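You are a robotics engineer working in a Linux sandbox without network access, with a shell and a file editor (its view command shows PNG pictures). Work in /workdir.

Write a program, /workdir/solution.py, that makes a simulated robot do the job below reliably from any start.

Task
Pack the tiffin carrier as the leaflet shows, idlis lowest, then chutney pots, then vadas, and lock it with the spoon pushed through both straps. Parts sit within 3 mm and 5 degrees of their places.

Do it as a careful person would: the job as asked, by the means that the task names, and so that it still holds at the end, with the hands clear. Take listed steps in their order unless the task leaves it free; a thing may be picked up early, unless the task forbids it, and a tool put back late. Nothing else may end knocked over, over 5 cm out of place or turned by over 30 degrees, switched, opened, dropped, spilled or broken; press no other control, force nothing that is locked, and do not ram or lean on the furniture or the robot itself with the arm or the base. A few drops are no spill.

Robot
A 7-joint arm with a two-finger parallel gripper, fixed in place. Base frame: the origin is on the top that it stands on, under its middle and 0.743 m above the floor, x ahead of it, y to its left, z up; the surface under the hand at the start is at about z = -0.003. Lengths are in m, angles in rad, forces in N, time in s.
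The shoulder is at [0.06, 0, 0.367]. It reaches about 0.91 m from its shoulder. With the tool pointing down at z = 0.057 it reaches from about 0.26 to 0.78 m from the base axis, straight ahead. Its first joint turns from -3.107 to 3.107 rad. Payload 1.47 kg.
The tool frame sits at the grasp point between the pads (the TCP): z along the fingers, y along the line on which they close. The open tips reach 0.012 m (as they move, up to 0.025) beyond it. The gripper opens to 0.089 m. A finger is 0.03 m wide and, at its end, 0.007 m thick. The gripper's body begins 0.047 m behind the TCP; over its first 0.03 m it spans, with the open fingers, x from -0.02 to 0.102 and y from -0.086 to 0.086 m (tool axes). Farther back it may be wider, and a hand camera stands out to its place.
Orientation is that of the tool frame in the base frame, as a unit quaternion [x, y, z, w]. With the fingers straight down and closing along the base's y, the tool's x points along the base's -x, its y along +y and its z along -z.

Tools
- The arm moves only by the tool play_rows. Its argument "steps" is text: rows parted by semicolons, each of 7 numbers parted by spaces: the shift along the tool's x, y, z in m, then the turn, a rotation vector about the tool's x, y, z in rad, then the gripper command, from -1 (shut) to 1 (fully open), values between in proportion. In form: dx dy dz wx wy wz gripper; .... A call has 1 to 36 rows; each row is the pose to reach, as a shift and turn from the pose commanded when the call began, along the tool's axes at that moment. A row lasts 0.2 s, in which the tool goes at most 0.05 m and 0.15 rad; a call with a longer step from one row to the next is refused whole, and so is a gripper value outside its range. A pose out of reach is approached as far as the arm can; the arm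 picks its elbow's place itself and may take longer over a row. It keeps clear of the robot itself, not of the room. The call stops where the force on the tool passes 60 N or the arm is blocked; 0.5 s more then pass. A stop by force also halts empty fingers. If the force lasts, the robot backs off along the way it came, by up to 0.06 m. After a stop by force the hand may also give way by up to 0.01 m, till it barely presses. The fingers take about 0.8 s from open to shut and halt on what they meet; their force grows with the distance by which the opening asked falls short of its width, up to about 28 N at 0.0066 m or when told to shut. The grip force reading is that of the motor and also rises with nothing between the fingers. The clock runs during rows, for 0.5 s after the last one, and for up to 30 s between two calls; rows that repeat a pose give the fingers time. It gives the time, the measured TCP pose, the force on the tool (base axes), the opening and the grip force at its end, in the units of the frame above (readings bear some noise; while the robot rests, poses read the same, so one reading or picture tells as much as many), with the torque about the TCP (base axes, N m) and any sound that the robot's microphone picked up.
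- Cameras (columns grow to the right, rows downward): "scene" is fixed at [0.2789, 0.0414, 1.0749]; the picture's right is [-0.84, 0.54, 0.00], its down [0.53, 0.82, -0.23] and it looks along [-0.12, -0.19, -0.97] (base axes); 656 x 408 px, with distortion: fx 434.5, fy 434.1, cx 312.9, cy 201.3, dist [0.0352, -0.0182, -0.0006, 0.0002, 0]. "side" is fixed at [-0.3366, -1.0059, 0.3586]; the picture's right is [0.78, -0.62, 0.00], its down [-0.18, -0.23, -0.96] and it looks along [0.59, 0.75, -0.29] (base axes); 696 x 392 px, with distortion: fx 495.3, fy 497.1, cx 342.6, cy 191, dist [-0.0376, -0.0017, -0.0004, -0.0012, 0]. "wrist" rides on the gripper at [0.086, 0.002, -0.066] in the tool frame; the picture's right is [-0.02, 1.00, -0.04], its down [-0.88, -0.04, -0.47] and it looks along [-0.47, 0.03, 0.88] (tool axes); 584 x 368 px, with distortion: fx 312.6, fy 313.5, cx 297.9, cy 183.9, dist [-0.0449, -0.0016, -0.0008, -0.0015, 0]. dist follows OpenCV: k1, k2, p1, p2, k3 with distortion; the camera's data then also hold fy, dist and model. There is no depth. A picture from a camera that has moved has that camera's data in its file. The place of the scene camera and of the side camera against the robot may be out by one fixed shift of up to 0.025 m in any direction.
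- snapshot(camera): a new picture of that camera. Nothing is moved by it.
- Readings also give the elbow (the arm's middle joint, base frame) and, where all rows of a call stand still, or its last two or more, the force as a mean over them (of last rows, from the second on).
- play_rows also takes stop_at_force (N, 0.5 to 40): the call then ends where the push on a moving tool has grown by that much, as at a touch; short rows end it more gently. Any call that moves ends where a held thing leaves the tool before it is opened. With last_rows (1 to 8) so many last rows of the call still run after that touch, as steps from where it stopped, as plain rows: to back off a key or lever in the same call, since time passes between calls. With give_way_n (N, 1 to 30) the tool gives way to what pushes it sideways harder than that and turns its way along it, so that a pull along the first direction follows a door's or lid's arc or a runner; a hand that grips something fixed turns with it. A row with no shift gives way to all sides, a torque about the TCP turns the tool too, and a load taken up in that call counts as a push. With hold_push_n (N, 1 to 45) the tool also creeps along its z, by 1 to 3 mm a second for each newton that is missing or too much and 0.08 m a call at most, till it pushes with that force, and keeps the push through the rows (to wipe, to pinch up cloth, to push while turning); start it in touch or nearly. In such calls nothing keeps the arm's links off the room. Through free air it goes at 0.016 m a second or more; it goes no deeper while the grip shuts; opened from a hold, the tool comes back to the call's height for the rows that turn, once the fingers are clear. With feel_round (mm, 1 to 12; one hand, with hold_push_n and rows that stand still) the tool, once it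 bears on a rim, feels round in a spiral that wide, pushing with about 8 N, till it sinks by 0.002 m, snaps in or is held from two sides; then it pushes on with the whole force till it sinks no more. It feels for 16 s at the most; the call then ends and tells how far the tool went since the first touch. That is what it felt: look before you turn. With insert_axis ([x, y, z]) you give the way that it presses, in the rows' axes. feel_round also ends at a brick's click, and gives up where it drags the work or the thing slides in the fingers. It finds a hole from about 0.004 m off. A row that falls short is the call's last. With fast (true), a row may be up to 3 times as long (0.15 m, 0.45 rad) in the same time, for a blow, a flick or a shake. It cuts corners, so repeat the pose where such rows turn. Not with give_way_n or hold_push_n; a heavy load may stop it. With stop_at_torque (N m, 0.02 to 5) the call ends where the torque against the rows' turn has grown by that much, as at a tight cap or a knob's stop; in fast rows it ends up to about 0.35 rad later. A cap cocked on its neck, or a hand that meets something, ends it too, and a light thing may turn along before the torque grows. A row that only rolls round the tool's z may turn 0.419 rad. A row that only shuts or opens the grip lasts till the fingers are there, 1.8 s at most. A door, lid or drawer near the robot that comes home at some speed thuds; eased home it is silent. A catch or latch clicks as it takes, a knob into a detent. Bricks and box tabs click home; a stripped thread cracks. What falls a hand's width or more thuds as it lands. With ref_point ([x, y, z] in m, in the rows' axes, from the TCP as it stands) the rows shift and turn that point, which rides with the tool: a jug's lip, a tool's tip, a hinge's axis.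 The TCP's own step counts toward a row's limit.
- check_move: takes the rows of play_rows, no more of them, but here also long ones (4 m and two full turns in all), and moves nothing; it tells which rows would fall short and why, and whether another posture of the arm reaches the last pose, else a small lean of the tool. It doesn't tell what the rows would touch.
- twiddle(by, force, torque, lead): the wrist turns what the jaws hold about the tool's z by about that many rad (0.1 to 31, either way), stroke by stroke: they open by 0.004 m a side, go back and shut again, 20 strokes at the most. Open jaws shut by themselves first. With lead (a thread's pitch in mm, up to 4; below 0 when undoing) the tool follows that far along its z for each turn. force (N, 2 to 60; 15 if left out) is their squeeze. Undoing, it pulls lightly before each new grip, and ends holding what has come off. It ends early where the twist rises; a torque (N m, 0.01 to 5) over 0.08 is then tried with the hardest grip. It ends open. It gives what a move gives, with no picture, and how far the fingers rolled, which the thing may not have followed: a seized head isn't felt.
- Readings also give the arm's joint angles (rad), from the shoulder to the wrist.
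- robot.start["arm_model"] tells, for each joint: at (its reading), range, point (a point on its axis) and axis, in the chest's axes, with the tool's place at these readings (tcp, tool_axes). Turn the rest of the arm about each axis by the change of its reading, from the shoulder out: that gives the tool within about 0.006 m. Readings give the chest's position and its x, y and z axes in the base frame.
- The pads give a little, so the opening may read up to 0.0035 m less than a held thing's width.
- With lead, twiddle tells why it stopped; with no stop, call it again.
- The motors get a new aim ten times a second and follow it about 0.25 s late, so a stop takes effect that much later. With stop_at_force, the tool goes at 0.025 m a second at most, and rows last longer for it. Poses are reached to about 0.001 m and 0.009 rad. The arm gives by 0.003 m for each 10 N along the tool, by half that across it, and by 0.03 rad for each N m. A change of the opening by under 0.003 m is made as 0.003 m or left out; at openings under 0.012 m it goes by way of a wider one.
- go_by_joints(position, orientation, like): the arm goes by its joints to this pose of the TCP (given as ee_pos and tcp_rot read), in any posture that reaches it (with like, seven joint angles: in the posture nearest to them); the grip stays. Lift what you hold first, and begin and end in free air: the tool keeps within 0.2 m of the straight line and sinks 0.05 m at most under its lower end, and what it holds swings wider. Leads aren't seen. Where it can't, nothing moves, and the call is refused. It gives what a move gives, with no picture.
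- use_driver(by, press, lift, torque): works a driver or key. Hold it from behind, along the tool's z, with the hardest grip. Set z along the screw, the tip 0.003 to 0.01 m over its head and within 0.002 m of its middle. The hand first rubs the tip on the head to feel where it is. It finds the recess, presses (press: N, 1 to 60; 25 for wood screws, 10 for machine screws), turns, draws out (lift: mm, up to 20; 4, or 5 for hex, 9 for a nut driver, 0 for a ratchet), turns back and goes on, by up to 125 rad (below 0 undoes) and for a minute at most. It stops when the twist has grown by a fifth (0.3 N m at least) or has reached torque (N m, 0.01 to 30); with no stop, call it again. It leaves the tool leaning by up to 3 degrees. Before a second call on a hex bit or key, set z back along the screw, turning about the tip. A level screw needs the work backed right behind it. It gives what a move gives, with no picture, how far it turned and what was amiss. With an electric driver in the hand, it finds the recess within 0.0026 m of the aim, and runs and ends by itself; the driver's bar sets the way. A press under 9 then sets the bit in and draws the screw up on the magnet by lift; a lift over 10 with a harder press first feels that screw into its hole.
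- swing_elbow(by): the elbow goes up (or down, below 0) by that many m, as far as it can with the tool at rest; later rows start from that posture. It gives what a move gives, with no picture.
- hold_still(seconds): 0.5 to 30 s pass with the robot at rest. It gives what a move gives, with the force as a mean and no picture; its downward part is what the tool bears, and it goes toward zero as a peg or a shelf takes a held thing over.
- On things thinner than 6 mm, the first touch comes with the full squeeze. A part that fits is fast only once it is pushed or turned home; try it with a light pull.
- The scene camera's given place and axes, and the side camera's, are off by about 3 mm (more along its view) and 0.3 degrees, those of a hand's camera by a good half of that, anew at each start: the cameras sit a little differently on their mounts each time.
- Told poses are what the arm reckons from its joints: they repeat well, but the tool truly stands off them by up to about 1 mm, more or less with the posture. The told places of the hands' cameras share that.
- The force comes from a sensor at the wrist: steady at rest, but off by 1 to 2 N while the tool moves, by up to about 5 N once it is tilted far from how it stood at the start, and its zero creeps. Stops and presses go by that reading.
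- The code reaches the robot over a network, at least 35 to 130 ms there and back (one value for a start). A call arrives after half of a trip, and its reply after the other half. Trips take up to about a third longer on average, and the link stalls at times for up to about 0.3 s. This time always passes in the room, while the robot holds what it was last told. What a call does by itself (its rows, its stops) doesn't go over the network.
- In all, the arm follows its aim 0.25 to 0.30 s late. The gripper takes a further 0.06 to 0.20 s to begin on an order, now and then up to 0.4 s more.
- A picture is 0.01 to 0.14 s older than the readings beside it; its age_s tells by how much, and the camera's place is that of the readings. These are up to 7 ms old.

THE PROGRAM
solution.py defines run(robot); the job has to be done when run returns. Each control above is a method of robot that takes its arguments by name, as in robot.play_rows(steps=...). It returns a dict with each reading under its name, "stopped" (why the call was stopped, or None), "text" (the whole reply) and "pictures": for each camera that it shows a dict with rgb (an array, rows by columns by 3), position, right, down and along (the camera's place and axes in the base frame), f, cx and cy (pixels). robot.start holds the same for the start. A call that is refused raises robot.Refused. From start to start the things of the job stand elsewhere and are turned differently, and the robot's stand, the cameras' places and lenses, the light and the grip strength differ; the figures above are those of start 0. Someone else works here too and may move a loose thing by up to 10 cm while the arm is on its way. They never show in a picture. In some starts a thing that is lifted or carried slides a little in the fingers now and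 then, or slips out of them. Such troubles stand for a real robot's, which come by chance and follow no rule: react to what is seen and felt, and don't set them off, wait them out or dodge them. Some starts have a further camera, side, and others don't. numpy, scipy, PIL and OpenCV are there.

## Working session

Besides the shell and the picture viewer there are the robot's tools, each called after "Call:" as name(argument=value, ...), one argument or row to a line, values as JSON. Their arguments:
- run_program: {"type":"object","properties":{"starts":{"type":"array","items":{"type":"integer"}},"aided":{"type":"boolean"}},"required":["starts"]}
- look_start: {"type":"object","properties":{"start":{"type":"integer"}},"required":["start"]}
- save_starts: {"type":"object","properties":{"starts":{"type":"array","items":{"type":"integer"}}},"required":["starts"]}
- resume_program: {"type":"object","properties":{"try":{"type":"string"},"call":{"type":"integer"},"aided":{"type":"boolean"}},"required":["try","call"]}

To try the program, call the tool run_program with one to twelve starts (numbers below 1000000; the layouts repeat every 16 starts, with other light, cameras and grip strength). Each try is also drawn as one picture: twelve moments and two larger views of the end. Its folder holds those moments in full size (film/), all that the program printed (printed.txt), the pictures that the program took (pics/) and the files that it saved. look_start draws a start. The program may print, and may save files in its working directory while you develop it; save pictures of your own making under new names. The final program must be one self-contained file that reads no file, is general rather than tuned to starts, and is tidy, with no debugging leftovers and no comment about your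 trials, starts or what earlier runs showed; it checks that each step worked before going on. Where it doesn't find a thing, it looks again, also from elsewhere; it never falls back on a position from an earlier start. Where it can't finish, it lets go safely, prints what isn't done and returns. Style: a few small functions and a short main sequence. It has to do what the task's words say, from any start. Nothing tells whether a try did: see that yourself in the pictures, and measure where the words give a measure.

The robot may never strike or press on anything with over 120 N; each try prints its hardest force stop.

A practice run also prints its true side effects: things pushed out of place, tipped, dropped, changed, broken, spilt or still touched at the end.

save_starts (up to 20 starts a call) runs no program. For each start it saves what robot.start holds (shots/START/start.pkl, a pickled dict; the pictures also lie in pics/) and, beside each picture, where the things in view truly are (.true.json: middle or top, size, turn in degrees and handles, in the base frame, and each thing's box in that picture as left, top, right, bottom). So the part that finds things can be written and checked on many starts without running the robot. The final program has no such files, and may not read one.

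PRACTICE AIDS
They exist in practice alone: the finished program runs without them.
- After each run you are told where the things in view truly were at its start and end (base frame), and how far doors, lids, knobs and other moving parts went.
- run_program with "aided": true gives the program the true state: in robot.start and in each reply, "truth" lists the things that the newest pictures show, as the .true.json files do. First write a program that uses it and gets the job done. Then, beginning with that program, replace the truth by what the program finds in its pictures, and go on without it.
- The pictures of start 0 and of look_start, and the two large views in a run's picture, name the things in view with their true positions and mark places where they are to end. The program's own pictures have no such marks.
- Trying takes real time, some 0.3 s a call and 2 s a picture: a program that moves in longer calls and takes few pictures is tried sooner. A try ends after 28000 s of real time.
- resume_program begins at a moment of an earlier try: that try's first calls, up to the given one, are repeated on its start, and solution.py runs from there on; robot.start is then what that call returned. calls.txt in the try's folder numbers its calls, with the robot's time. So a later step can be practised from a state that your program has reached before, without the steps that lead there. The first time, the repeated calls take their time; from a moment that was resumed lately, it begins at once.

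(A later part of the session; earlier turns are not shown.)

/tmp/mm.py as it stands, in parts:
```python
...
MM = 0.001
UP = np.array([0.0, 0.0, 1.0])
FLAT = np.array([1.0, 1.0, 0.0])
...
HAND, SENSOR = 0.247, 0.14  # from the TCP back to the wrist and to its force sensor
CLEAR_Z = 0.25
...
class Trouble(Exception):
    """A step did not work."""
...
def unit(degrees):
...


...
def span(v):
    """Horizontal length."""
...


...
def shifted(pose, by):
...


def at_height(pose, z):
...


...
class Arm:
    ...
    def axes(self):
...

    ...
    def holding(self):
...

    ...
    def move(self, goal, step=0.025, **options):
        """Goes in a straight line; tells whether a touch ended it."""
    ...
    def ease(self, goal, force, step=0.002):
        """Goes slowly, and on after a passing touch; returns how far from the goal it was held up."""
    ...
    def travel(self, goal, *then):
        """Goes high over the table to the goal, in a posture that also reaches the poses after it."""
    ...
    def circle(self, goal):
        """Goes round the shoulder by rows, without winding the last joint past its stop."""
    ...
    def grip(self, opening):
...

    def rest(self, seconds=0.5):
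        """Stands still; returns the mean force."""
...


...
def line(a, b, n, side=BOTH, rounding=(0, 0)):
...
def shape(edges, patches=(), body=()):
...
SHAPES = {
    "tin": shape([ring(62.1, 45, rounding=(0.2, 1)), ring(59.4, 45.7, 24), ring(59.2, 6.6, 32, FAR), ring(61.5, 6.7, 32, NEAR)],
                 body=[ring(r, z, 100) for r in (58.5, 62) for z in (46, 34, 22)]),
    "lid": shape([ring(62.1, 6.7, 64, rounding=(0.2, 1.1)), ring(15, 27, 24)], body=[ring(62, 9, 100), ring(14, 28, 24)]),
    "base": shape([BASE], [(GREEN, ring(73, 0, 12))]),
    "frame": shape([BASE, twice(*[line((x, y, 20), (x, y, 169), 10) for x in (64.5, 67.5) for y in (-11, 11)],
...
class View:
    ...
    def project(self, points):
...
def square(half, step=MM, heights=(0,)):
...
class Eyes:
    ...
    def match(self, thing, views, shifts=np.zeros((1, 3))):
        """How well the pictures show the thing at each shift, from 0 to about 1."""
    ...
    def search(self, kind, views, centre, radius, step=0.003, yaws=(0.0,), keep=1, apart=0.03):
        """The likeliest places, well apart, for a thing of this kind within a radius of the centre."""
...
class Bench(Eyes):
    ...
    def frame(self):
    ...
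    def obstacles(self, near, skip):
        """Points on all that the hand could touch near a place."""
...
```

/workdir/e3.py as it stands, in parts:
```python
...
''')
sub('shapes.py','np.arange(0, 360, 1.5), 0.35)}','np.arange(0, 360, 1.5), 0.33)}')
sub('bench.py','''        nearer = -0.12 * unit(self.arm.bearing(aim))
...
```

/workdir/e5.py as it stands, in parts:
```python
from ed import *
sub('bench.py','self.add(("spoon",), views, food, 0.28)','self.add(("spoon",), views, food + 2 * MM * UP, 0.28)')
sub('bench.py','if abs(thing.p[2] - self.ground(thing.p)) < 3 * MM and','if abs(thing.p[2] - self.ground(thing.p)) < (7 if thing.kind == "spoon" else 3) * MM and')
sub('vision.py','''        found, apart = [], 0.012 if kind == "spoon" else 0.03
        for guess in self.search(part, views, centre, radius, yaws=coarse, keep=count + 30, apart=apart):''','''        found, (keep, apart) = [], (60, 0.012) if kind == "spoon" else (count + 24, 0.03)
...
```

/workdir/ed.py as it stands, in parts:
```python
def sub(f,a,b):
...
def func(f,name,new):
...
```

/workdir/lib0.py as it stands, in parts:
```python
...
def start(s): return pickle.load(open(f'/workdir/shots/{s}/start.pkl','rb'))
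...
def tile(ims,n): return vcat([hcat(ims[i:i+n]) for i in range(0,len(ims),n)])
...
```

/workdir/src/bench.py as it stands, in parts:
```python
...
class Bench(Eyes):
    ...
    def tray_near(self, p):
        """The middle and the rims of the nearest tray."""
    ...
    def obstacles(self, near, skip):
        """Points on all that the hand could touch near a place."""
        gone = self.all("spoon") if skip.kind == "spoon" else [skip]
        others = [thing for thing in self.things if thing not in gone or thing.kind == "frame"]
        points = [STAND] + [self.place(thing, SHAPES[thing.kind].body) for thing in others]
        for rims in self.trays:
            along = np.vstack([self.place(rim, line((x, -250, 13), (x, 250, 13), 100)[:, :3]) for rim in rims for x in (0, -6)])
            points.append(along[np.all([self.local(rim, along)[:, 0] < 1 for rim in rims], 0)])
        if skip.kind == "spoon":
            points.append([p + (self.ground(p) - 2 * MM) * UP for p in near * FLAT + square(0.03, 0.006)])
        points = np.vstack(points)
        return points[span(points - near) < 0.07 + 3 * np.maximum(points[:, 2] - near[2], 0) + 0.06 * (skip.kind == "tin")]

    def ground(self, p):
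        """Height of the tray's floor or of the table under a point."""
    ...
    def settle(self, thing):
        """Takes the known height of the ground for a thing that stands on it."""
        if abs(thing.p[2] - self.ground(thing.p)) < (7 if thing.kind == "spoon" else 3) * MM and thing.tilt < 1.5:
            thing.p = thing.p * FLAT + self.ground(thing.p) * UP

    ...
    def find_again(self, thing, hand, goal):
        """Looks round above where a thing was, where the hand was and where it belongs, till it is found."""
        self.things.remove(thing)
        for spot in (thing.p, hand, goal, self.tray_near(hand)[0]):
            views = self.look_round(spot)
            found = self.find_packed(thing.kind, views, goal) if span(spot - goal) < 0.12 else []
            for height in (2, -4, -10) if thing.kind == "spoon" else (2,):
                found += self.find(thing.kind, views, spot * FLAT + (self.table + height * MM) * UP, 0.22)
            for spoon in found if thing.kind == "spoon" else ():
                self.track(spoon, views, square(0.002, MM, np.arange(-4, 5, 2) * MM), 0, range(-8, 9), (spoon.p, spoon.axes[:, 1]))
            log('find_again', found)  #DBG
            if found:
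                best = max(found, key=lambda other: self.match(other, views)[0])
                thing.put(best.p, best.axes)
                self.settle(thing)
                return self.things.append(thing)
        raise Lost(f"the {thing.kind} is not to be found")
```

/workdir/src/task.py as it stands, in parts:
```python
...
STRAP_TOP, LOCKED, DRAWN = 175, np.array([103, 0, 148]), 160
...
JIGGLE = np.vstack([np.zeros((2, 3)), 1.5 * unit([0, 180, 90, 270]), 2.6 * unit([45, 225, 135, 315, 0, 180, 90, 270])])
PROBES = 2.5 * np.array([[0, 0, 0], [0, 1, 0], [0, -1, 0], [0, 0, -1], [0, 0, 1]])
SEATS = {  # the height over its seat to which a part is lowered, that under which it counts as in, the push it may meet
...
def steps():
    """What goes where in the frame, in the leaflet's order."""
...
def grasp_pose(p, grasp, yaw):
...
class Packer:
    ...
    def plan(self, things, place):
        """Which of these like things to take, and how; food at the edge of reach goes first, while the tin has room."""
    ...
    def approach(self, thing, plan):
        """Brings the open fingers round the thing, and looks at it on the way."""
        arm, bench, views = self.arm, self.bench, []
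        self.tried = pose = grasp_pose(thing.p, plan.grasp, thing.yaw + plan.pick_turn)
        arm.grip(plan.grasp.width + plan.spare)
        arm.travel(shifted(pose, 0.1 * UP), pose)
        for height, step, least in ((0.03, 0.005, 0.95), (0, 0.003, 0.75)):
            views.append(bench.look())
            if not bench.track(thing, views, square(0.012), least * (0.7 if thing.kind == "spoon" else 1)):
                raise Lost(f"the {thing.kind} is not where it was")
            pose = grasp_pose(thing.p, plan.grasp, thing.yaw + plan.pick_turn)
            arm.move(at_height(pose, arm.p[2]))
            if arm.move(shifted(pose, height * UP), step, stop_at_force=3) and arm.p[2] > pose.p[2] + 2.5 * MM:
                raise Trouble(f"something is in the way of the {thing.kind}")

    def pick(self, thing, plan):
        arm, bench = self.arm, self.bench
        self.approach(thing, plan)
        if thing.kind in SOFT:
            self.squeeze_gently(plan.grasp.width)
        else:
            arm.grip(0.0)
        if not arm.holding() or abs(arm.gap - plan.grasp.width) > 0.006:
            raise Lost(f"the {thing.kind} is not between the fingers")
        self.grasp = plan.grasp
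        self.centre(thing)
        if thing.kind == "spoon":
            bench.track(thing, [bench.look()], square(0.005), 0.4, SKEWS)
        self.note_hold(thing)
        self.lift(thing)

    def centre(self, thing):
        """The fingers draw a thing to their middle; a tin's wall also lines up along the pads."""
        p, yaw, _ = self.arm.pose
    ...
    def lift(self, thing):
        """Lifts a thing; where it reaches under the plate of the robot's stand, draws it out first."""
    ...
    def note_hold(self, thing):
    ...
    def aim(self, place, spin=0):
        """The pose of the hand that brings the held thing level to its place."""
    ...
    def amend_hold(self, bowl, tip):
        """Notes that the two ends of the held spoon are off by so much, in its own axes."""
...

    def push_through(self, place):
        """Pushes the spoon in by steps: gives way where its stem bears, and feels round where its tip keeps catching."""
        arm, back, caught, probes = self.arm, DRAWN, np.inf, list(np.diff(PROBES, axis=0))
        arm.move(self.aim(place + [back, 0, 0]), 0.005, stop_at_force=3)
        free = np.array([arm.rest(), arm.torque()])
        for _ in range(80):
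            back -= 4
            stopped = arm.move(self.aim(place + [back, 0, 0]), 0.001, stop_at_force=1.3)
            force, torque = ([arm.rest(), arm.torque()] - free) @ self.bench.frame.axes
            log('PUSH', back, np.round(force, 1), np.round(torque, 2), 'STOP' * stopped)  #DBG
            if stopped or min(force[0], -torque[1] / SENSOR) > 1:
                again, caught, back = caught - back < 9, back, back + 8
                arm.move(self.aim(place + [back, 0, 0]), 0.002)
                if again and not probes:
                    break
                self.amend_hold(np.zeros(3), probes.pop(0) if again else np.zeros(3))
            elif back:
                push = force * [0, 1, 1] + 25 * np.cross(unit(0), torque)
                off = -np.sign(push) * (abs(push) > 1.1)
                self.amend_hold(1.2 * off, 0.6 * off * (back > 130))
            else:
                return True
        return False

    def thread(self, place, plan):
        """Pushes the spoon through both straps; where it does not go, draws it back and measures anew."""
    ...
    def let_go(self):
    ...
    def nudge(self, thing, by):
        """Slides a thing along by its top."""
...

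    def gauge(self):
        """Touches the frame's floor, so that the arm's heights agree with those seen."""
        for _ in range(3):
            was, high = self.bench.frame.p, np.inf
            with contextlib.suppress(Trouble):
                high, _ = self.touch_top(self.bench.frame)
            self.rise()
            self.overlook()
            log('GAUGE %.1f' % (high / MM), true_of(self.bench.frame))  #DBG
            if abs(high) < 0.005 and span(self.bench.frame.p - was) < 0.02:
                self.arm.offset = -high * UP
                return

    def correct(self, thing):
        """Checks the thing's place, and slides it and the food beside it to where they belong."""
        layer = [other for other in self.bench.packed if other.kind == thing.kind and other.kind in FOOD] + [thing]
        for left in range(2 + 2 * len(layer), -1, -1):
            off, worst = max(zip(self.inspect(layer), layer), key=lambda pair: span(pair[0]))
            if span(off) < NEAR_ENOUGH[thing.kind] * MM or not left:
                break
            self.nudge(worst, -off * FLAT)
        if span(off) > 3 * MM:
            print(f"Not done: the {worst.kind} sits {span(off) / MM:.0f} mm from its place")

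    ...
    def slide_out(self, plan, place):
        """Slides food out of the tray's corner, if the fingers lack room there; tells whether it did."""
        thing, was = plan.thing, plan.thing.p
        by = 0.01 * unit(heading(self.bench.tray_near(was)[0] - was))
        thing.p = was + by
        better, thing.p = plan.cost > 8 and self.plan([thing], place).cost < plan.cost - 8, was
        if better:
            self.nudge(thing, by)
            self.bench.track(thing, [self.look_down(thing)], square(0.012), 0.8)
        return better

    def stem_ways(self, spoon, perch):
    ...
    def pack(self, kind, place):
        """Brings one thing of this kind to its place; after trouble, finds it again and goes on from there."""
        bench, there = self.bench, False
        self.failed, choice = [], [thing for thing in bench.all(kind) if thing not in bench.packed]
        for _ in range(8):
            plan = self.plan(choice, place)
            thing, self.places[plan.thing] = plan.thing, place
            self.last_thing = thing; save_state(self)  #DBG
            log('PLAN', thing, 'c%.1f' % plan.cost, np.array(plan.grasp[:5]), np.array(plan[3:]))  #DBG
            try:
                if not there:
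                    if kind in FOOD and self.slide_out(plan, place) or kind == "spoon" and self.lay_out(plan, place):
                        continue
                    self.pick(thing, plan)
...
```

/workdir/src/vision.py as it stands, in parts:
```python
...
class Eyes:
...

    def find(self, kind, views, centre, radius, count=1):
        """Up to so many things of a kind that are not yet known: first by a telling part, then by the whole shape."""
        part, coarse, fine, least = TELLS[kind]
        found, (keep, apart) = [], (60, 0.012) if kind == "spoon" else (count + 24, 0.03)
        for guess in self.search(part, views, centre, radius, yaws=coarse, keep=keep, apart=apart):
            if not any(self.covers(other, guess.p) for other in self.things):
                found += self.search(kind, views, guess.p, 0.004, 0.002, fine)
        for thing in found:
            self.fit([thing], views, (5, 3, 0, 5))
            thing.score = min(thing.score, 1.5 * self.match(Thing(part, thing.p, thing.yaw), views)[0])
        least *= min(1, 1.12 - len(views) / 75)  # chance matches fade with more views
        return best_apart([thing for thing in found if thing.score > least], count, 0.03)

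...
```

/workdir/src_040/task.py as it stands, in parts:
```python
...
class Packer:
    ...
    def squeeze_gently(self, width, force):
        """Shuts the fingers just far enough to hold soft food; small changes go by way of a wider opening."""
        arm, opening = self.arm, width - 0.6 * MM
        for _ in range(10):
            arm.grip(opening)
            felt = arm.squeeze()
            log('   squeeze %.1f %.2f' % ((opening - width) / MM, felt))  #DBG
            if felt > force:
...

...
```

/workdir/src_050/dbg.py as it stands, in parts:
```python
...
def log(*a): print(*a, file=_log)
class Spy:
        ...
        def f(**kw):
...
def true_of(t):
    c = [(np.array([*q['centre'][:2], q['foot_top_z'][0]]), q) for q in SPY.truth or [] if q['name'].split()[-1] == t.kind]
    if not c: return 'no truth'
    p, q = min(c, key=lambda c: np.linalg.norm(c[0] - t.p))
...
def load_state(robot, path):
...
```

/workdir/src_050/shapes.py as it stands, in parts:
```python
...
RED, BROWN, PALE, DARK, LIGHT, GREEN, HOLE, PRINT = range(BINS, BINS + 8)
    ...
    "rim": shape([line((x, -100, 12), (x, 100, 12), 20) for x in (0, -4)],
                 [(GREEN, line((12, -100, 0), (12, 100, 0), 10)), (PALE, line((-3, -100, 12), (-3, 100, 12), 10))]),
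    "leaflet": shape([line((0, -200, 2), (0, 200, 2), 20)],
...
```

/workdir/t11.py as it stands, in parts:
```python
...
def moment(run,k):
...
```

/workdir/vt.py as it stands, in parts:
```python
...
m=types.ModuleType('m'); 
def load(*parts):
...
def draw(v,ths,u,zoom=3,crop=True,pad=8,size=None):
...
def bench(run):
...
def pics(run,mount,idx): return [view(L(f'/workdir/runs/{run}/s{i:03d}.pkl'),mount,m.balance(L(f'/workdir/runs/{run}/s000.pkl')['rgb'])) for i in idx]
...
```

```bash
cd /workdir; cat > t69.py <<'E'
# obstacles overlay: RUN:snap,...
from t11 import *
ims=[]
for a in sys.argv[1:]:
    run,ks=a.split(':')
    for k in map(int,ks.split(',')):
        b,v,shown=moment(run,k); im=draw(v,shown,b,1.0,False)
        P=b.obstacles(shown[-1].p,shown[-1])
        for p in v.project(P[P[:,2]<b.table+.016]): cv2.circle(im,tuple(np.clip(p,-1e4,1e4).astype(int).tolist()),1,(255,0,255),-1)
        ims.append(im)
cv2.imwrite('/tmp/a.png',tile(ims,3))
E
grep -n -E "snap|^LOST idli" runs/051_start129/log.txt | grep -B1 LOST | grep snap; grep -E "^PLAN vada|NUDGE vada|NUDGEFAIL|snap|^track vada|LOST vada" runs/051_start122/log.txt | awk '/^PLAN vada/{n++} n>=1&&n<=7' | sed -E 's/ +/ /g; s/t0.0 //; s/tilt0.*//' | cut -c1-110
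```

```text
163:   #123 snap s015
353:   #272 snap s032
386:   #299 snap s037
PLAN vada[ 498.3 -610.2 -1.6] y-0.0 s0.66 c26.8 [0.0093 0. 0.0023 6. 0.0457] [105. 0.014 210. 0. ]
NUDGE vada [-7.2 7. 0. ]
 #741 snap s074
track vada[ 497.4 -608.5 -1.6] y-0.0 s0.63 by [ 2.7 -1.8 -0. ] ERR [-0.6 0.5 0.4] 
PLAN vada[ 497.4 -608.5 -1.6] y-0.0 s0.63 c19.8 [-0.0013 0. 0.0034 12. 0.0457] [ 95. 0.014 205. 0. ]
NUDGE vada [-7.2 7. 0. ]
 #792 snap s075
track vada[ 497.1 -608.1 -1.6] y-0.0 s0.63 by [ 3.4 -3.1 -0. ] ERR [ 0.1 -0.1 0.4] 
PLAN vada[ 497.1 -608.1 -1.6] y-0.0 s0.63 c18.2 [-0.0013 0. 0.0034 12. 0.0457] [ 95. 0.014 205. 0. ]
NUDGE vada [-7.2 6.9 0. ]
 #851 snap s076
track vada[ 496.5 -607.8 -1.6] y-0.0 s0.66 by [ 2.9 -3.2 -0. ] ERR [-0.5 0.2 0.4] 
PLAN vada[ 496.5 -607.8 -1.6] y-0.0 s0.66 c17.1 [-0.0013 0. 0.0034 12. 0.0457] [ 95. 0.014 205. 0. ]
NUDGE vada [-7.2 7. 0. ]
 #904 snap s077
track vada[ 495.6 -606.5 -1.6] y-0.0 s0.66 by [ 2.7 -2.2 -0. ] ERR [-0.4 -0.5 0.4] 
PLAN vada[ 495.6 -606.5 -1.6] y-0.0 s0.66 c15.1 [-0.0013 0. 0.0034 12. 0.0457] [ 95. 0.014 205. 0. ]
NUDGE vada [-7.2 6.9 0. ]
 #957 snap s078
track vada[ 494.6 -606.3 -1.6] y-0.0 s0.63 by [ 2.6 -3.3 -0. ] ERR [-0.4 -0.3 0.4] 
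PLAN vada[ 494.6 -606.3 -1.6] y-0.0 s0.63 c14.0 [-0.0013 0. 0.0034 12. 0.0457] [ 95. 0.014 205. 0. ]
NUDGE vada [-7.2 7. 0. ]
 #1008 snap s079
track vada[ 493.4 -604.3 -1.6] y-0.0 s0.66 by [ 2.5 -1.4 -0. ] ERR [-0.6 -0.3 0.4] 
PLAN vada[ 493.4 -604.3 -1.6] y-0.0 s0.66 c9.8 [-0.0013 0. 0.0034 12. 0.0457] [100. 0.014 205. 0. ]
 #1015 snap s080
track vada[ 493.6 -604. -1.6] y-0.0 s0.75 by [ 0.2 0.3 -0. ] ERR [-0.4 0. 0.4] 
 #1019 snap s081
track vada[ 493.4 -604.2 -1.6] y-0.0 s0.70 by [-0.2 -0.2 -0. ] ERR [-0.6 -0.2 0.4] 
 #1037 snap s082
track vada[ 394. -300.9 191.4] y27.3 t0.2 s0.73 by [-0.6 0.5 -0.8] ERR [ 0. 0.1 -0.6] 
 #1042 snap s083
 #1046 snap s084
 #1055 snap s085
track vada[ 396.2 -302.2 80.4] y27.3 s0.74 by [ 0.6 -0.3 -0. ] ERR [ 0.2 -0.2 -0.6] 
```

```bash
cd /workdir; python3 t69.py 051_start130:14,15 051_start129:32,37 051_start122:74,81 && echo ok; H=1 ./lg 051_start122 745 790 | grep -v play | cut -c1-100 | head -24
```

```text
ok
 #749 hold [491. -600.7 56.3] y129.9 l12.0 F [-1.17, 0.56, -0.5] g0.0/19.1 
 #751 hold [490.6 -601.2 47.5] y129.9 l12.0 F [-1.16, 0.56, -0.67] g0.0/18.6 
 #753 hold [490.6 -601. 46.4] y129.9 l12.0 F [-0.95, 0.6, -0.76] g0.0/19.3 
 #755 hold [490.6 -601. 46.4] y129.9 l12.0 F [-0.91, 0.6, -0.78] g0.0/18.6 
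 #757 hold [490.6 -601.1 45.4] y129.9 l12.0 F [-0.94, 0.69, -0.85] g0.0/18.8 
 #759 hold [490.7 -601. 44.4] y129.9 l12.0 F [-0.9, 0.66, -0.84] g0.0/18.7 
 #761 hold [490.7 -601. 44.4] y129.9 l12.0 F [-0.92, 0.69, -0.83] g0.0/19.0 
 #763 hold [490.6 -601.2 43.5] y129.9 l12.0 F [-0.95, 0.62, -0.32] g0.0/18.8 
 #765 hold [490.7 -601.4 43.2] y129.9 l12.0 F [-0.98, 0.58, 0.76] g0.0/19.2 
 #766 hold [490.7 -601.4 43.] y129.9 l12.0 F [-0.86, 0.49, 0.88] g0.0/18.9 
 #768 hold [490.7 -601.4 43.] y129.9 l12.0 F [-0.8, 0.51, 0.95] g0.0/18.7 
 #770 hold [489.7 -599.9 42.9] y129.9 l12.0 F [-1.0, 0.55, 1.78] g0.0/21.6 
 #772 hold [489.1 -599.4 43.] y129.9 l12.0 F [-0.89, 0.7, 0.85] g0.0/18.4 
 #774 hold [488.2 -598.2 42.8] y129.9 l12.0 F [-1.01, 0.49, 1.61] g0.0/22.1 
 #776 hold [487.6 -597.9 43.] y129.9 l12.1 F [-0.73, 0.94, 0.38] g0.0/18.9 
 #778 hold [486.3 -597.1 42.6] y129.9 l12.0 F [-0.94, 0.29, 1.26] g0.0/18.4 
 #780 hold [486.3 -597.1 42.6] y129.9 l12.0 F [-0.93, 0.34, 1.49] g0.0/19.0 
 #782 hold [485.6 -595.8 42.6] y129.9 l12.0 F [-0.83, 0.05, 1.95] g0.0/22.3 
 pose c0.0 114 [0.055 0. 0.256 18. 0.089]
 #788 go_b [470.2 -551.1 329.4] y113.9 l17.9 F [-1.1, 0.5, -0.7] g88.8/0.1 
```

View /tmp/a.png

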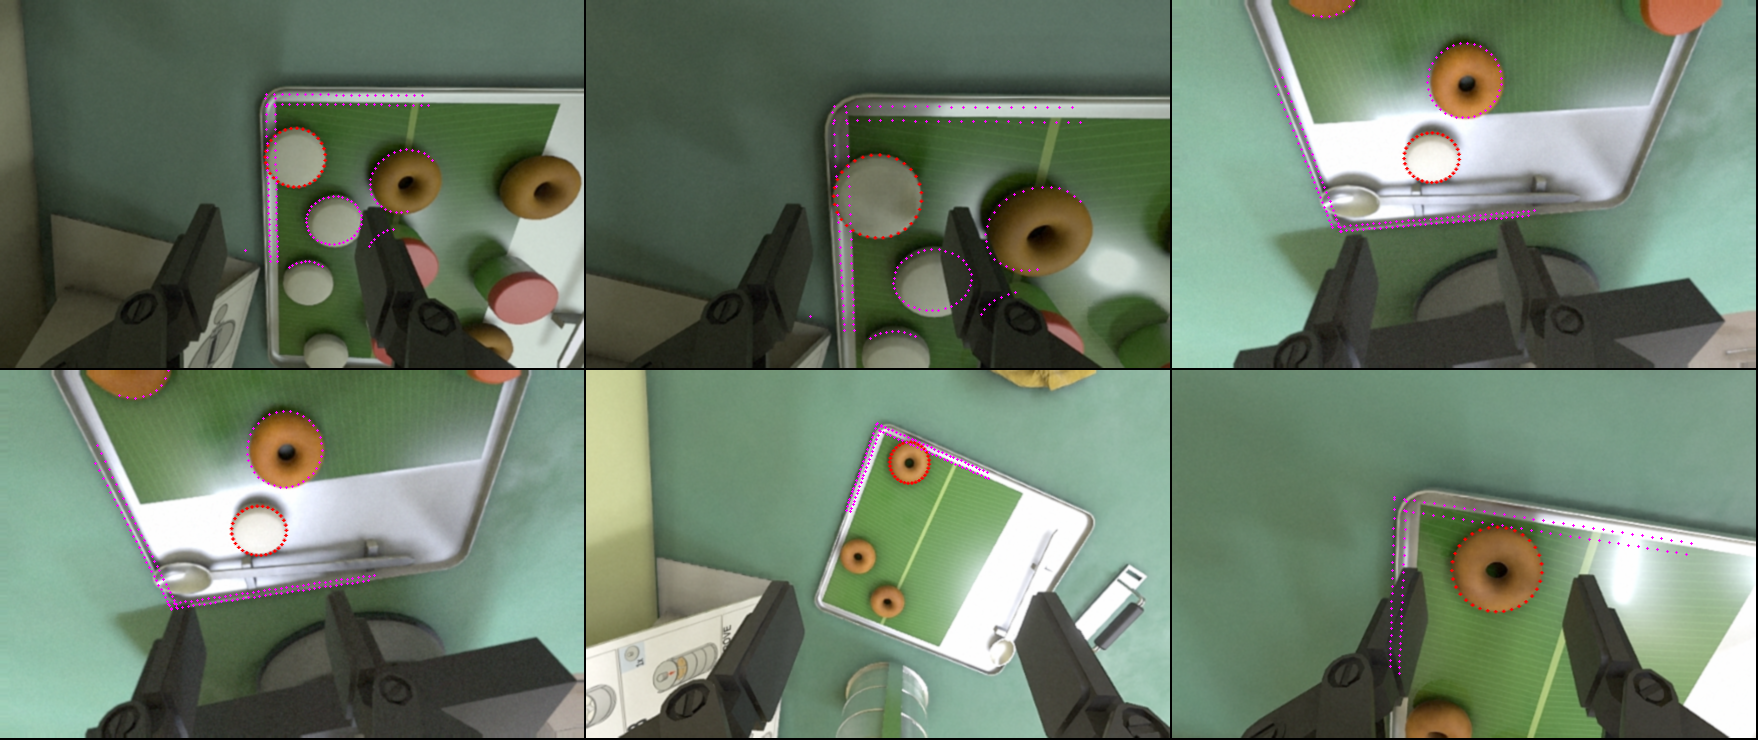

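```bash
cd /workdir; cat > t70.py <<'E'
from t11 import *
R={}
for r in sorted(glob.glob('/workdir/runs/04[689]_*')+glob.glob('/workdir/runs/05*')):
    run=r.split('/')[-1]
    if not os.path.exists(r+'/bench.pkl'): continue
    b=bench(run); R.setdefault(int(run.split('start')[1])%16,[]).append([sorted(round((t[i].p-t[i+2].p)@t[i].axes[:,0]*1000) for i in (0,1)) for t in b.trays]+[round(b.scale*1000,2)])
for k in sorted(R): print(k,R[k][0][2],' '.join('%d,%d'%tuple(x[0]) for x in R[k]),'|',' '.join('%d,%d'%tuple(x[1]) for x in R[k]))
E
python3 t70.py
```

```text
0 1.07 292,314 287,318 286,323 281,319 | 301,313 303,313 299,318 303,317
1 0.94 254,283 251,286 247,282 251,282 | 302,316 301,315 301,312 302,317
2 1.06 285,320 280,317 284,317 285,313 279,314 | 302,315 307,317 302,317 302,315 305,315
3 1.08 287,322 | 287,305
4 0.99 261,294 269,299 265,295 260,295 | 268,288 268,288 268,288 266,284
5 1.07 284,319 281,321 287,322 284,313 | 309,312 305,312 302,312 297,307
6 0.97 258,288 260,287 260,287 259,288 | 272,286 269,286 273,282 275,280
7 0.97 260,293 254,292 259,292 | 281,294 276,288 281,289
8 0.94 252,279 251,283 | 282,290 282,302
9 0.93 252,276 248,276 248,276 249,275 | 288,301 295,346 288,302 288,310
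10 0.96 251,278 253,289 | 286,303 288,297
11 1.01 264,304 269,303 269,303 268,296 | 311,317 316,321 316,320 309,318
12 0.97 260,293 260,293 260,294 | 311,321 310,322 311,317
13 0.98 260,285 260,289 | 282,296 282,300
14 0.96 260,288 256,280 257,284 | 298,313 298,313 294,313
15 0.93 250,282 249,282 250,282 251,282 | 292,305 287,305 287,305 288,306
```

```bash
cd /workdir; cat > t71.py <<'E'
from t11 import *
import pickle
l=lambda x,z,n=10:m.line((x,-100,z),(x,100,z),n)
V={'A':m.SHAPES['rim'],
 'B':m.shape([l(0,12,20),l(-4,12,20)],[(m.GREEN,l(12,0)),(m.GREEN,l(3,12)),(m.PALE,l(-3,12))]),
 'C':m.shape([l(0,12,20),l(-4,12,20)],[(m.GREEN,l(12,0)),(m.GREEN,l(3,12)),(m.PALE,l(-7,8))]),
 'D':m.shape([l(0,12,20),l(-4,12,20),l(-11,4,20)],[(m.GREEN,l(12,0)),(m.GREEN,l(3,12)),(m.PALE,l(-7,8))]),
 'E':m.shape([l(0,12,20),l(-4,12,20)],[(m.GREEN,l(12,0)),(m.PALE,l(-8,6))]),
 'F':m.shape([l(0,12,30),l(-4,12,10)],[(m.GREEN,l(12,0)),(m.PALE,l(-8,6))]),
 }
out=[]
for r in (sorted(glob.glob('/workdir/runs/04[89]_*')+glob.glob('/workdir/runs/05*')))[int(sys.argv[1])::2]:
    run=r.split('/')[-1]
    if not os.path.exists(r+'/bench.pkl'): continue
    b=bench(run); vs=pics(run,b.mount,range(9)); d={}
    st=np.arange(-25,25.1,1)*1e-3
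    for k,s in V.items():
        m.SHAPES['rim']=s
        d[k]=[[b.match(rim,vs,st[:,None]*rim.axes[:,0]) for rim in t] for t in b.trays]
    m.SHAPES['rim']=m.shape([l(0,12,30)]); d['one']=[[b.match(rim,vs,st[:,None]*rim.axes[:,0]) for rim in t] for t in b.trays]
    out.append((run,b.scale*1000,[[(t[i].p-t[i+2].p)@t[i].axes[:,0]*1000 for i in (0,1)] for t in b.trays],d))
pickle.dump(out,open(f'/tmp/io{sys.argv[1]}.pkl','wb'))
E
python3 t71.py 0 & python3 t71.py 1; wait; cat > t72.py <<'E'
import pickle,numpy as np
O=pickle.load(open('/tmp/io0.pkl','rb'))+pickle.load(open('/tmp/io1.pkl','rb'))
def ev(name,f):
    E=[]
    for run,s,dims,d in O:
        sh=np.array([f(d,i) for i in range(4)])-25; D=np.sort(np.array(dims[0])+sh[:2]+sh[2:]); E+=list(D-s*np.array([269,303]))
    print(name,np.round(np.percentile(E,[0,5,25,50,75,95,100]),0))
for k in 'ABCDEF': ev(k,lambda d,i:d[k][0][i].argmax())
for w in (.3,.6): 
  for k in 'AE':
    ev(k+'-%.1f'%w,lambda d,i:(d[k][0][i]-w*np.roll(d['one'][0][i],-4)).argmax())
    ev(k+'self-%.1f'%w,lambda d,i:(d[k][0][i]-w*np.roll(d[k][0][i],-4)).argmax())
E
python3 t72.py
```

```text
A [-11.  -7.  -5.  -2.  -1.   1.   2.]
B [-6. -5. -2. -1.  1.  4. 10.]
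C [-6. -5. -4. -1. -0.  4.  6.]
D [-6. -5. -2.  1.  2.  4. 15.]
E [-6. -5. -2. -1.  0.  2.  7.]
F [-6. -5. -4. -0.  1.  3.  4.]
A-0.3 [-13.  -8.  -5.  -1.  -0.   4.   5.]
Aself-0.3 [-10.  -5.  -2.  -1.   1.   4.   6.]
E-0.3 [-6. -3. -1. -1.  1.  5.  7.]
Eself-0.3 [-5. -2. -1.  2.  4.  6.  9.]
A-0.6 [-13.  -7.  -5.  -1.   2.   9.  21.]
Aself-0.6 [-6. -3. -1.  1.  4. 14. 22.]
E-0.6 [-6. -3. -1.  0.  3.  7. 21.]
Eself-0.6 [-2. -1.  3.  4.  6. 15. 27.]
```

```bash
cd /workdir; cat > /tmp/e.py <<'E'
from ed import *
sub('shapes.py','(PALE, line((-3, -100, 12), (-3, 100, 12), 10))','(PALE, line((-8, -100, 6), (-8, 100, 6), 10))')
sub('bench.py','for x in (0, -6)])','for x in (4, -1, -7)])')
sub('task.py','''square(0.012), 0.8)
        return better
''','''square(0.012), 0.8)
        return span(thing.p - was) > 0.003
''')
sub('task.py','for _ in range(8):\n            plan = self.plan(choice','for _ in range(10):\n            plan = self.plan(choice')
sub('task.py','''        self.note_hold(thing)
        self.lift(thing)
''','''        self.note_hold(thing)
        self.lift(thing)
        if not arm.holding():
            raise Trouble(f"the {thing.kind} does not come along")
''')
sub('task.py','least * (0.7 if thing.kind == "spoon" else 1)','least * {"spoon": 0.7, "idli": 0.88}.get(thing.kind, 1)')
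sub('bench.py','''        if abs(thing.p[2] - self.ground(thing.p)) < (7 if thing.kind == "spoon" else 3) * MM and thing.tilt < 1.5:''','''        if -7 < (thing.p[2] - self.ground(thing.p)) / MM < (7 if thing.kind == "spoon" else 3) and thing.tilt < 1.5:''')
E
PYTHONPATH=. python3 /tmp/e.py; cat > t73.py <<'E'
# nudge efficiency by kind and layout (seen offsets before/after)
import glob,re,numpy as np,collections,sys
R=collections.defaultdict(list)
for f in sorted(glob.glob('/workdir/runs/04[1-9]_*/log.txt')+glob.glob('/workdir/runs/05*/log.txt')) if len(sys.argv)<2 else glob.glob(f'/workdir/runs/{sys.argv[1]}*/log.txt'):
    lay=int(re.search(r'start(\d+)',f)[1])%16; blocks=[[]]; N=[]
    for l in open(f):
        if l.startswith('PLAN'): blocks=[[]]; N=[]
        g=re.match(r'(RESULT|AGAIN) (\w+) seen \[([^]]*)\]',l)
        if g:
            blocks[-1].append(np.array(g[3].split(),float)[:2])
            if g[1]=='RESULT' and N and len(blocks)>1 and len(blocks[-2])==len(blocks[-1]):
                i=np.argmax([np.hypot(*v) for v in blocks[-2]]); a,b=blocks[-2][i],blocks[-1][i]
                R[g[2],lay].append((a-b)@a/(a@a))
        if l.startswith('NUDGE '): N.append(1); blocks.append([])
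for k in ('tin','idli','pot','vada','lid','spoon'):
    print(k,' | '.join('%d: %s'%(lay,' '.join('%.1f'%x for x in R[k,lay][:9])) for lay in range(16) if R[k,lay]))
E
python3 t73.py
```

```text
tin 0: 0.2 0.5 0.7 0.1 0.3 0.2 0.0 0.1 0.1 | 1: -0.4 1.3 0.2 0.8 0.9 | 2: 0.8 0.0 0.1 0.1 0.1 1.9 0.9 0.7 | 3: -0.1 0.2 | 4: 0.9 1.1 0.8 0.2 0.0 | 5: 0.1 0.1 0.1 -0.0 -0.3 0.3 0.1 0.1 0.1 | 6: 0.8 | 7: 0.8 | 8: 0.1 | 9: 1.8 0.8 1.3 0.5 0.2 1.0 | 10: 0.8 | 11: 0.1 0.0 0.8 0.1 1.2 0.5 -0.2 0.5 0.3 | 12: 0.1 -0.1 0.1 0.0 2.0 1.3 | 13: 0.0 0.1 0.0 0.0 0.8 0.2 1.4 0.1 -0.0 | 14: 0.6 0.4 1.4 1.0 0.6 | 15: 1.8 0.6 0.8 1.0 0.0 0.9 0.9
idli 0: 0.8 0.7 0.8 0.5 0.8 0.5 -0.1 0.2 -0.1 | 1: 0.9 0.6 0.2 0.4 1.4 | 2: 1.9 0.8 1.6 2.2 0.9 0.7 1.1 1.0 1.1 | 3: 0.3 0.1 1.5 1.2 1.1 | 4: 1.2 1.3 0.9 1.4 1.7 | 5: 0.8 1.4 0.4 1.2 0.6 1.8 0.8 1.8 0.7 | 6: 1.0 1.0 1.0 1.3 | 7: 2.1 0.8 1.0 0.7 1.7 | 8: 1.0 0.9 0.5 0.5 1.0 | 9: 0.8 | 10: 0.9 1.1 0.8 0.8 0.2 0.5 | 11: 0.6 0.8 0.5 1.0 1.1 0.4 1.3 0.9 | 12: 0.9 1.2 0.8 1.4 0.8 | 13: 0.8 0.8 0.7 1.2 0.9 0.1 0.2 0.0 0.5 | 14: 0.9 0.9 | 15: 1.2 -0.0 0.9 0.8 0.8 1.1
pot 0: 1.0 | 3: 0.4 0.2 | 4: 0.9 1.7 | 5: 0.5 0.2 | 6: 0.6 0.7 0.5 1.0 | 8: 1.5 | 10: 2.0 0.7 | 11: 1.0 | 13: 1.3 0.9 0.9 | 15: 1.4 1.1
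vada 0: 0.9 1.8 0.0 0.1 | 2: 0.9 | 5: 1.0 0.3 | 10: 1.5 | 11: 1.8 1.7 1.3 | 12: 1.3 1.4 | 13: 1.2 0.7 1.0 | 14: 0.2 | 15: 0.9
lid 0: 0.1 0.1 -0.0 0.2 0.7 0.0 0.0 0.1 0.1 | 2: 1.1 0.9 | 4: 0.4 0.6 0.8 0.4 0.3 | 5: 0.9 0.2 | 6: 0.7 | 7: 1.2 | 8: 0.7 0.6 | 9: 1.0 0.1 0.0 1.5 | 10: 0.9 0.2 0.6 | 11: 1.0 0.8 0.0 0.4 | 12: 0.6 1.2 | 13: 1.0 | 14: 1.1 1.2 | 15: 0.6 0.9 0.9 0.9
spoon 0: 1.1 | 1: 1.2 1.1 1.3 | 2: 1.1 1.6 1.3 1.2 1.4 | 4: 0.1 0.7 1.1 | 5: 1.0 1.2 0.8 0.7 | 6: 0.0 0.0 0.0 -0.0 0.6 | 7: 1.0 1.5 0.9 | 8: 1.0 1.1 0.6 | 9: 1.3 1.1 | 10: 1.2 1.0 | 11: 1.2 1.2 0.9 0.7 | 12: 1.1 | 13: 0.9 | 14: 1.6 | 15: -0.3 0.1 0.4 -0.4 1.0 1.6
```

```bash
cd /workdir; cat > /tmp/e.py <<'E'
from ed import *
sub('task.py','''    def gauge(self):''','''    def shove(self, thing, by):
        """Takes hold of a seated part again, and moves it along."""
        log('NUDGE shove', thing.kind, np.round(by / MM, 1))  #DBG
        arm, plan = self.arm, self.plan([thing], self.places[thing])
        self.tried = pose = grasp_pose(thing.p, plan.grasp, thing.yaw + plan.pick_turn)
        arm.grip(plan.grasp.width + plan.spare)
        arm.travel(at_height(pose, CLEAR_Z), pose)
        if arm.ease(pose, 2, 0.005) < 0.003:
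            arm.grip(0.0)
            arm.move(shifted(pose, by + MM * UP), 0.0007)
        self.let_go()

    def gauge(self):''')
sub('task.py','''            self.nudge(worst, -off * FLAT)
''','''            (self.shove if left % 2 and thing.kind in ("tin", "lid") else self.nudge)(worst, -off * FLAT)
''')
sub('vision.py','def find(self, kind, views, centre, radius, count=1):','def find(self, kind, views, centre, radius, count=1, ease=1.0):')
sub('vision.py','least *= min(1, 1.12 - len(views) / 75)','least *= min(ease, 1.12 - len(views) / 75)')
sub('bench.py','for spot in (thing.p, hand, goal, self.tray_near(hand)[0]):','for ease, spot in itertools.product((1, 0.85), (thing.p, hand, goal, self.tray_near(hand)[0])):')
sub('bench.py','(self.table + height * MM) * UP, 0.22)','(self.table + height * MM) * UP, 0.22, 1, ease)')
E
PYTHONPATH=. python3 /tmp/e.py; grep -B1 -E "^PLAN (tin|lid)" runs/051_start128/log.txt | grep STATE;  grep -B1 -E "^PLAN (tin|lid)" runs/050_start125/log.txt | grep STATE; awk '/^PLAN spoon/{n++} n==2' runs/051_start131/log.txt | grep -E "^PUSH|DROOP|^track|SLID|shows|TROUBLE|REFUSED|short|pose c" | sed -E 's/ +/ /g; s/no truth//' | cut -c1-140 | awk '!/^PUSH/ || $2<30' | tr '\n' '|' | sed 's/PUSH //g'; cat src/exp.py | head -30
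```

```text
STATE 69
STATE 779
STATE 1078
STATE 1504
STATE 68
STATE 624
STATE 969
STATE 1345
track spoon[ 250.9 -418.3 -3.3] y-95.1 t3.0 s0.64 by [0.7 2.5 0. ]  was0.34 +0|track spoon[ 250.9 -418. -3.3] y-95.1 t3.0 s0.54 by [-0. 0.3 0. ]  was0.49 +0|track spoon[ 250.2 -417.3 -3.3] y-96.5 t3.0 s0.38 by [-0.8 0.7 0. ]  was0.24 +0|track spoon[348.6 58.2 225.9] y25.8 t3.0 s0.40 by [-2.4 -0.4 -2.6]  was0.18 +0|SLID 0.27 |shows 0.16 ERR [ 0.6 0.2 -0.9] tilt0 dyaw0.2| pose c1.3 294 [0.055 0. 0.34 0. 0.089]|shows 0.33 ERR [ 0.6 0.2 -0.9] tilt0 dyaw0.2|track spoon[346.3 57.9 222.8] y26.2 t3.2 s0.43 by [-1.4 -1.1 -3.2]  was0.33 +0|SLID 0.45 |shows 0.17 ERR [ 0.6 0.2 -0.9] tilt0 dyaw0.2|DROOP -4.4|DROOP 0.3|28 [ 0.2 -0.2 -0.5] [ 0. 0. -0.01] |24 [ 0.3 -0.2 -0.3] [ 0. 0.03 -0. ] |20 [ 0.2 -0.1 -0.5] [-0. 0. -0.01] |16 [ 0.5 0.1 -0.2] [-0. -0.01 -0. ] |12 [ 0.3 -0. -0.2] [ 0. 0.01 -0.01] STOP|16 [ 0.2 -0.1 -0.1] [ 0. 0.03 -0.01] STOP|20 [ 0.1 -0.1 -0.3] [-0.01 -0. -0.01] STOP|24 [-0.1 -0.1 -0.2] [ 0.01 0.04 -0.01] |20 [ 0.1 -0.1 0. ] [-0.01 0.06 -0. ] |16 [ 0. 0. -0.2] [0. 0.02 0. ] STOP|20 [ 0.3 -0.1 -2.3] [ 0.04 -0.04 -0.01] STOP|24 [ 0.2 -0. -2.3] [ 0.05 -0.1 0.01] STOP| pose c1.3 294 [0.055 0. 0.34 0. 0.089]| #1026 REFUSED go_by_joints it found no way there; nothing moved| #1026 REFUSED go_by_joints it found no way there; nothing moved| #1026 REFUSED go_by_joints it found no way there; nothing moved|track frame[250.9 10.2 -5.9] y26.1 t0.0 s0.32 by [-0.7 -1.1 0. ] ERR [ 0.9 0.2 -0.9] tilt0 dyaw0.1 was0.21 +16| #1037 REFUSED go_by_joints it found no way there; nothing moved| #1037 REFUSED go_by_joints it found no way there; nothing moved| #1037 REFUSED go_by_joints it found no way there; nothing moved| #1044 check_move would fall short: row 1, 2, 3, 4, 5, 6, 7, 8, 20 (row 1: the arm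 would meet the robot's body; short by 0.017 m and 0.0 rad|TROUBLE the way is out of reach| #1044 REFUSED go_by_joints it found no way there; nothing moved| #1044 REFUSED go_by_joints it found no way there; nothing moved| #1044 REFUSED go_by_joints it found no way there; nothing moved|track spoon[ 251.7 -417.6 -1.9] y-95.2 t2.9 s0.65 by [-0.3 -0.9 4. ]  was0.53 +0|track spoon[ 251.7 -417.6 -2. ] y-95.2 t2.9 s0.65 by [-0.3 -0.9 4.7]  was0.53 +0|track spoon[ 251.7 -417.6 -2.2] y-95.2 t2.9 s0.66 by [ 0.8 -0.4 7.3]  was0.55 +0|

def run(robot):
    k = load_state(robot, '046_start30/state1363.pkl'); arm = k.arm; arm.opening = 0
    for i in range(8):
        k.bench.look()
        try: arm.move(shifted(arm.pose, -0.002 * UP), 0.001)
        except Trouble as t: log(t)
    k.bench.look()
```

```bash
cd /workdir; Q=1 ./lg 051_start131 997 1044 | grep -v -E "hold|PUSH|REFUSED" | sed -E 's/ g33[^ ]*//' | cut -c1-150; python3 -c "
import pickle;print(pickle.load(open('runs/051_start131/start.pkl','rb'))['arm_model']['range'])"
```

```text
 #998 play 5 @1.3 [374. 72.7 187.9] y-153.8 l10.4 F [-1.5, -0.4, -0.2] g35.6/28.1 q [2.6 0.5 -2.2 2.8 0.8 0.6 -0.8] 
 #1000 play 5 @1.3 [370.2 70.4 187.6] y-153.8 l10.4 F [-1.5, -0.1, 0.1] g35.6/27.5 q [2.6 0.5 -2.2 2.9 0.8 0.6 -0.9] 
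 #1002 play 5 @1.3 [370.1 70.5 187.9] y-153.8 l10.5 F [-1.2, -0.2, 0.3] g35.6/28.1 q [2.6 0.5 -2.2 2.9 0.8 0.6 -0.9] TOUCH3
 #1004 play 3 [374.2 71.8 187.4] y-153.8 l10.4 F [-1.5, 0.0, 0.3] g35.6/28.3 q [2.6 0.5 -2.2 2.8 0.8 0.6 -0.8] 
 #1005 play 5 @1.3 [371.2 70.8 187.6] y-153.8 l10.4 F [-1.3, -0.2, 0.1] g35.6/27.8 q [2.6 0.5 -2.2 2.9 0.8 0.6 -0.9] TOUCH5
 #1007 play 4 [378.5 74.5 187.6] y-153.8 l10.4 F [-1.5, -0.3, 0.0] g35.6/27.9 q [2.5 0.5 -2.2 2.8 0.8 0.6 -0.8] 
 #1008 play 5 @1.3 [377.5 74. 187.3] y-153.8 l9.7 F [-1.6, -0.4, 0.0] g35.6/27.6 q [2.5 0.5 -2.2 2.8 0.8 0.6 -0.8] TOUCH3
 #1010 play 3 [381.9 76.4 188.] y-152.8 l10.2 F [-1.7, -0.3, 0.2] g35.6/27.4 q [2.5 0.5 -2.2 2.8 0.8 0.6 -0.8] 
 #1011 play 5 @1.3 [378.6 73.9 187.8] y-154.7 l10.4 F [-1.7, -0.4, 0.2] g35.6/28.1 q [2.5 0.5 -2.2 2.8 0.8 0.6 -0.8] 
 #1013 play 5 @1.3 [374. 72.4 187.6] y-154.7 l10.2 F [-1.5, -0.3, 0.4] g35.6/28.0 q [2.5 0.5 -2.2 2.8 0.8 0.6 -0.8] 
 #1015 play 5 @1.3 [372.3 71.9 188.1] y-154.7 l10.3 F [-1.6, -0.1, 0.0] g35.6/28.4 q [2.5 0.5 -2.2 2.8 0.8 0.6 -0.8] TOUCH3
 #1017 play 3 [377.2 74.2 188.6] y-154.7 l10.4 F [-2.3, -0.5, -2.3] g35.6/27.2 q [2.5 0.5 -2.2 2.8 0.8 0.6 -0.8] 
 #1018 play 4 @1.3 [377.5 73.9 188.5] y-154.5 l10.3 F [-1.0, 0.1, -1.1] g35.6/28.3 q [2.5 0.5 -2.2 2.8 0.8 0.6 -0.8] TOUCH3
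 #1020 play 3 [382.6 76. 189.] y-153.9 l9.8 F [-2.0, -1.1, -2.4] g35.6/27.6 q [2.5 0.5 -2.2 2.8 0.8 0.6 -0.8] 
 #1021 play 6 @1.3 [382.7 76.3 189.1] y-153.8 l9.9 F [-1.6, -0.4, -0.2] g35.6/28.2 q [2.5 0.5 -2.2 2.8 0.8 0.6 -0.8] TOUCH2
 #1023 play 2 [385.3 78.1 190.3] y-153.8 l10.8 F [-1.4, 0.0, 0.9] g35.6/28.2 q [2.5 0.5 -2.2 2.8 0.8 0.6 -0.8] 
 #1024 play 28 [509.5 138.7 189.1] y-153.6 l11.7 F [-1.4, -0.8, 0.0] g35.6/28.6 q [1.4 0.3 -1.1 2.4 0.6 0.5 -0.6] 
 #1025 play 17 [509. 139.5 270.7] y-154.1 l11.1 F [-1.8, -0.3, -0.3] g35.6/28.3 q [2.1 0.2 -1.8 2.3 0.3 0.7 -0.4] 
 pose c1.3 294 [0.055 0. 0.34 0. 0.089]
 #1026 play 3 [509.1 139.8 331.5] y-154.1 l11.2 F [-1.3, -0.4, 0.4] g35.6/28.2 q [2.2 0.3 -2. 2.2 0.4 0.9 -0.5] 
 #1027 play 3 [502.8 105.6 346.6] y-135.0 l9.5 F [-1.6, -0.3, 0.0] g35.6/27.9 q [2.3 0.3 -2.2 2.2 0.4 1. -0.9] 
 #1028 play 3 [494.7 72.5 347.8] y-116.0 l7.4 F [-1.3, -0.6, -0.1] g35.6/27.5 q [2.3 0.3 -2.3 2.2 0.3 1.1 -1.2] 
 #1029 play 3 [483. 42.4 347.6] y-97.0 l5.3 F [-1.6, -0.6, 0.2] g35.6/27.8 q [2.3 0.3 -2.3 2.2 0.3 1.2 -1.6] 
 #1030 play 3 [469.8 13.4 347.2] y-77.9 l3.9 F [-1.4, -0.3, -0.1] g35.6/27.6 q [2.4 0.3 -2.4 2.2 0.3 1.2 -2.] 
 #1031 play 3 [454.9 -13.1 347.4] y-58.7 l1.5 F [-1.7, -0.5, -0.1] g35.6/28.3 q [2.4 0.3 -2.5 2.2 0.2 1.2 -2.3] 
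 #1032 play 3 [438.2 -39. 346.9] y-40.0 l0.1 F [-1.2, -0.4, 0.1] g35.6/28.6 q [2.4 0.4 -2.6 2.3 0.2 1.2 -2.7] 
 #1034 play 6 [293.4 -24.4 346.9] y-40.1 l0.1 F [-1.6, -0.5, 0.4] g35.6/27.9 q [2.8 0.9 -3. 2.7 0.1 1.4 -2.7] 
 #1036 snap s100
track frame[250.9 10.2 -5.9] y26.1 s0.32 by [-0.7 -1.1 0.] ERR [0.9 0.2 -0.9] dyaw0.1 was0.21 +16
 #1037 play 6 [438.6 -38.3 347.3] y-40.1 l0.1 F [-1.5, -0.7, 0.3] g35.6/27.8 q [2.5 0.4 -2.6 2.3 0.2 1.2 -2.7] 
 #1038 play 3 [439.4 -19.7 330.9] y-58.8 l2.0 F [-1.4, -0.6, 0.2] g35.6/28.3 q [2.4 0.4 -2.5 2.3 0.2 1.2 -2.4] 
 #1039 play 3 [440.6 -0.6 331.7] y-78.0 l4.3 F [-1.1, -0.4, 0.3] g35.6/27.4 q [2.4 0.4 -2.5 2.3 0.3 1.2 -2.1] 
 #1040 play 3 [439. 18.6 331.4] y-97.2 l5.8 F [-1.5, -0.5, 0.0] g35.6/27.3 q [2.3 0.4 -2.4 2.3 0.4 1.2 -1.8] 
 #1041 play 3 [439. 37.7 331.] y-116.1 l8.4 F [-1.6, -0.5, 0.1] g35.6/27.6 q [2.3 0.5 -2.4 2.4 0.5 1.1 -1.5] 
 #1042 play 3 [435.9 56. 331.4] y-134.8 l9.7 F [-1.7, -0.9, -0.1] g35.6/28.0 q [2.3 0.6 -2.4 2.4 0.6 1.1 -1.2] 
 #1043 play 3 [432.7 75.2 330.7] y-154.0 l12.3 F [-1.5, -0.4, 0.2] g35.6/28.0 q [2.2 0.8 -2.2 2.5 0.8 1.2 -0.9] 
 #1044 check_move would fall short: row 1, 2, 3, 4, 5, 6, 7, 8, 20 (row 1: the arm would meet the robot's body; short by 0.017 m and 0.0 rad; another 
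TROUBLE the way is out of reach
[[-3.05433, 3.05433], [-2.02458, 2.05949], [-3.05433, 3.05433], [-0.05236, 3.15905], [-3.05433, 3.05433], [-1.65806, 3.10669], [-3.05433, 3.05433]]
```

```bash
cd /workdir; cat > /tmp/e.py <<'E'
from ed import *
func('task.py','push_through','''    def push_through(self, place):
        """Pushes the spoon in by steps: gives way where its stem bears, and feels round where its tip keeps catching."""
        arm, back, caught, probes = self.arm, DRAWN, np.inf, list(np.diff(PROBES, axis=0))
        arm.move(self.aim(place + [back, 0, 0]), 0.005, stop_at_force=3)
        free = np.array([arm.rest(), arm.torque()])
        for _ in range(90):
            back -= 4
            stopped = arm.move(self.aim(place + [back, 0, 0]), 0.001, stop_at_force=1.3 if back > 130 else 1.9)
            force, torque = ([arm.rest(), arm.torque()] - free) @ self.bench.frame.axes
            log('PUSH', back, np.round(force, 1), np.round(torque, 2), 'STOP' * stopped)  #DBG
            push = force * [0, 1, 1] + 25 * np.cross(unit(0), torque)
            off = -np.sign(push) * (abs(push) > 1.2)
            if stopped or min(force[0], -torque[1] / SENSOR) > 1:
                again, caught, back = caught - back < 9, back, back + 8
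                arm.move(self.aim(place + [back, 0, 0]), 0.002)
                if again and not probes:
                    break
                self.amend_hold(1.2 * off * (abs(force) > 1.2), probes.pop(0) if again else np.zeros(3))
                arm.move(self.aim(place + [back - 1, 0, 0]), 0.0005)
            elif back:
                self.amend_hold(1.2 * off, 0.6 * off * ((back > 130) | (push * UP > 0)))
            else:
                return True
        return False
''')
sub('task.py','PROBES = 2.5 * np.array([[0, 0, 0], [0, 1, 0], [0, -1, 0], [0, 0, -1], [0, 0, 1]])','PROBES = 2.5 * np.array([[0, 0, 0], [0, 1, 0], [0, -1, 0], [0, 0, 1], [0, 0, -1], [0, 1.8, 0.4], [0, -1.8, 0.4]])')
E
PYTHONPATH=. python3 /tmp/e.py; cat > src/exp.py <<'E'

def run(robot):
    name = '051_start128/state779.pkl' if robot.start['ee_pos'][1] < -.12 else '050_start125/state68.pkl'
    k = load_state(robot, name); todo = list(steps())[len(k.bench.packed) - 1:]
    k.bench.carrier.p, k.bench.carrier.axes = k.bench.frame.p, k.bench.frame.axes
    for kind, place in todo:
        if kind in ('tin', 'lid'): k.pack(kind, place)
E
./mk task.py exp.py dbg.py; sed -n '778,780p' runs/051_start128/calls.txt | cut -c1-80; sed -n '67,69p' runs/050_start125/calls.txt | cut -c1-80
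```

```text
778 1136.2 s hold_still
779 1136.3 s snapshot
780 1138.4 s play_rows
67 121.8 s hold_still
68 121.9 s snapshot
69 123.6 s play_rows
```

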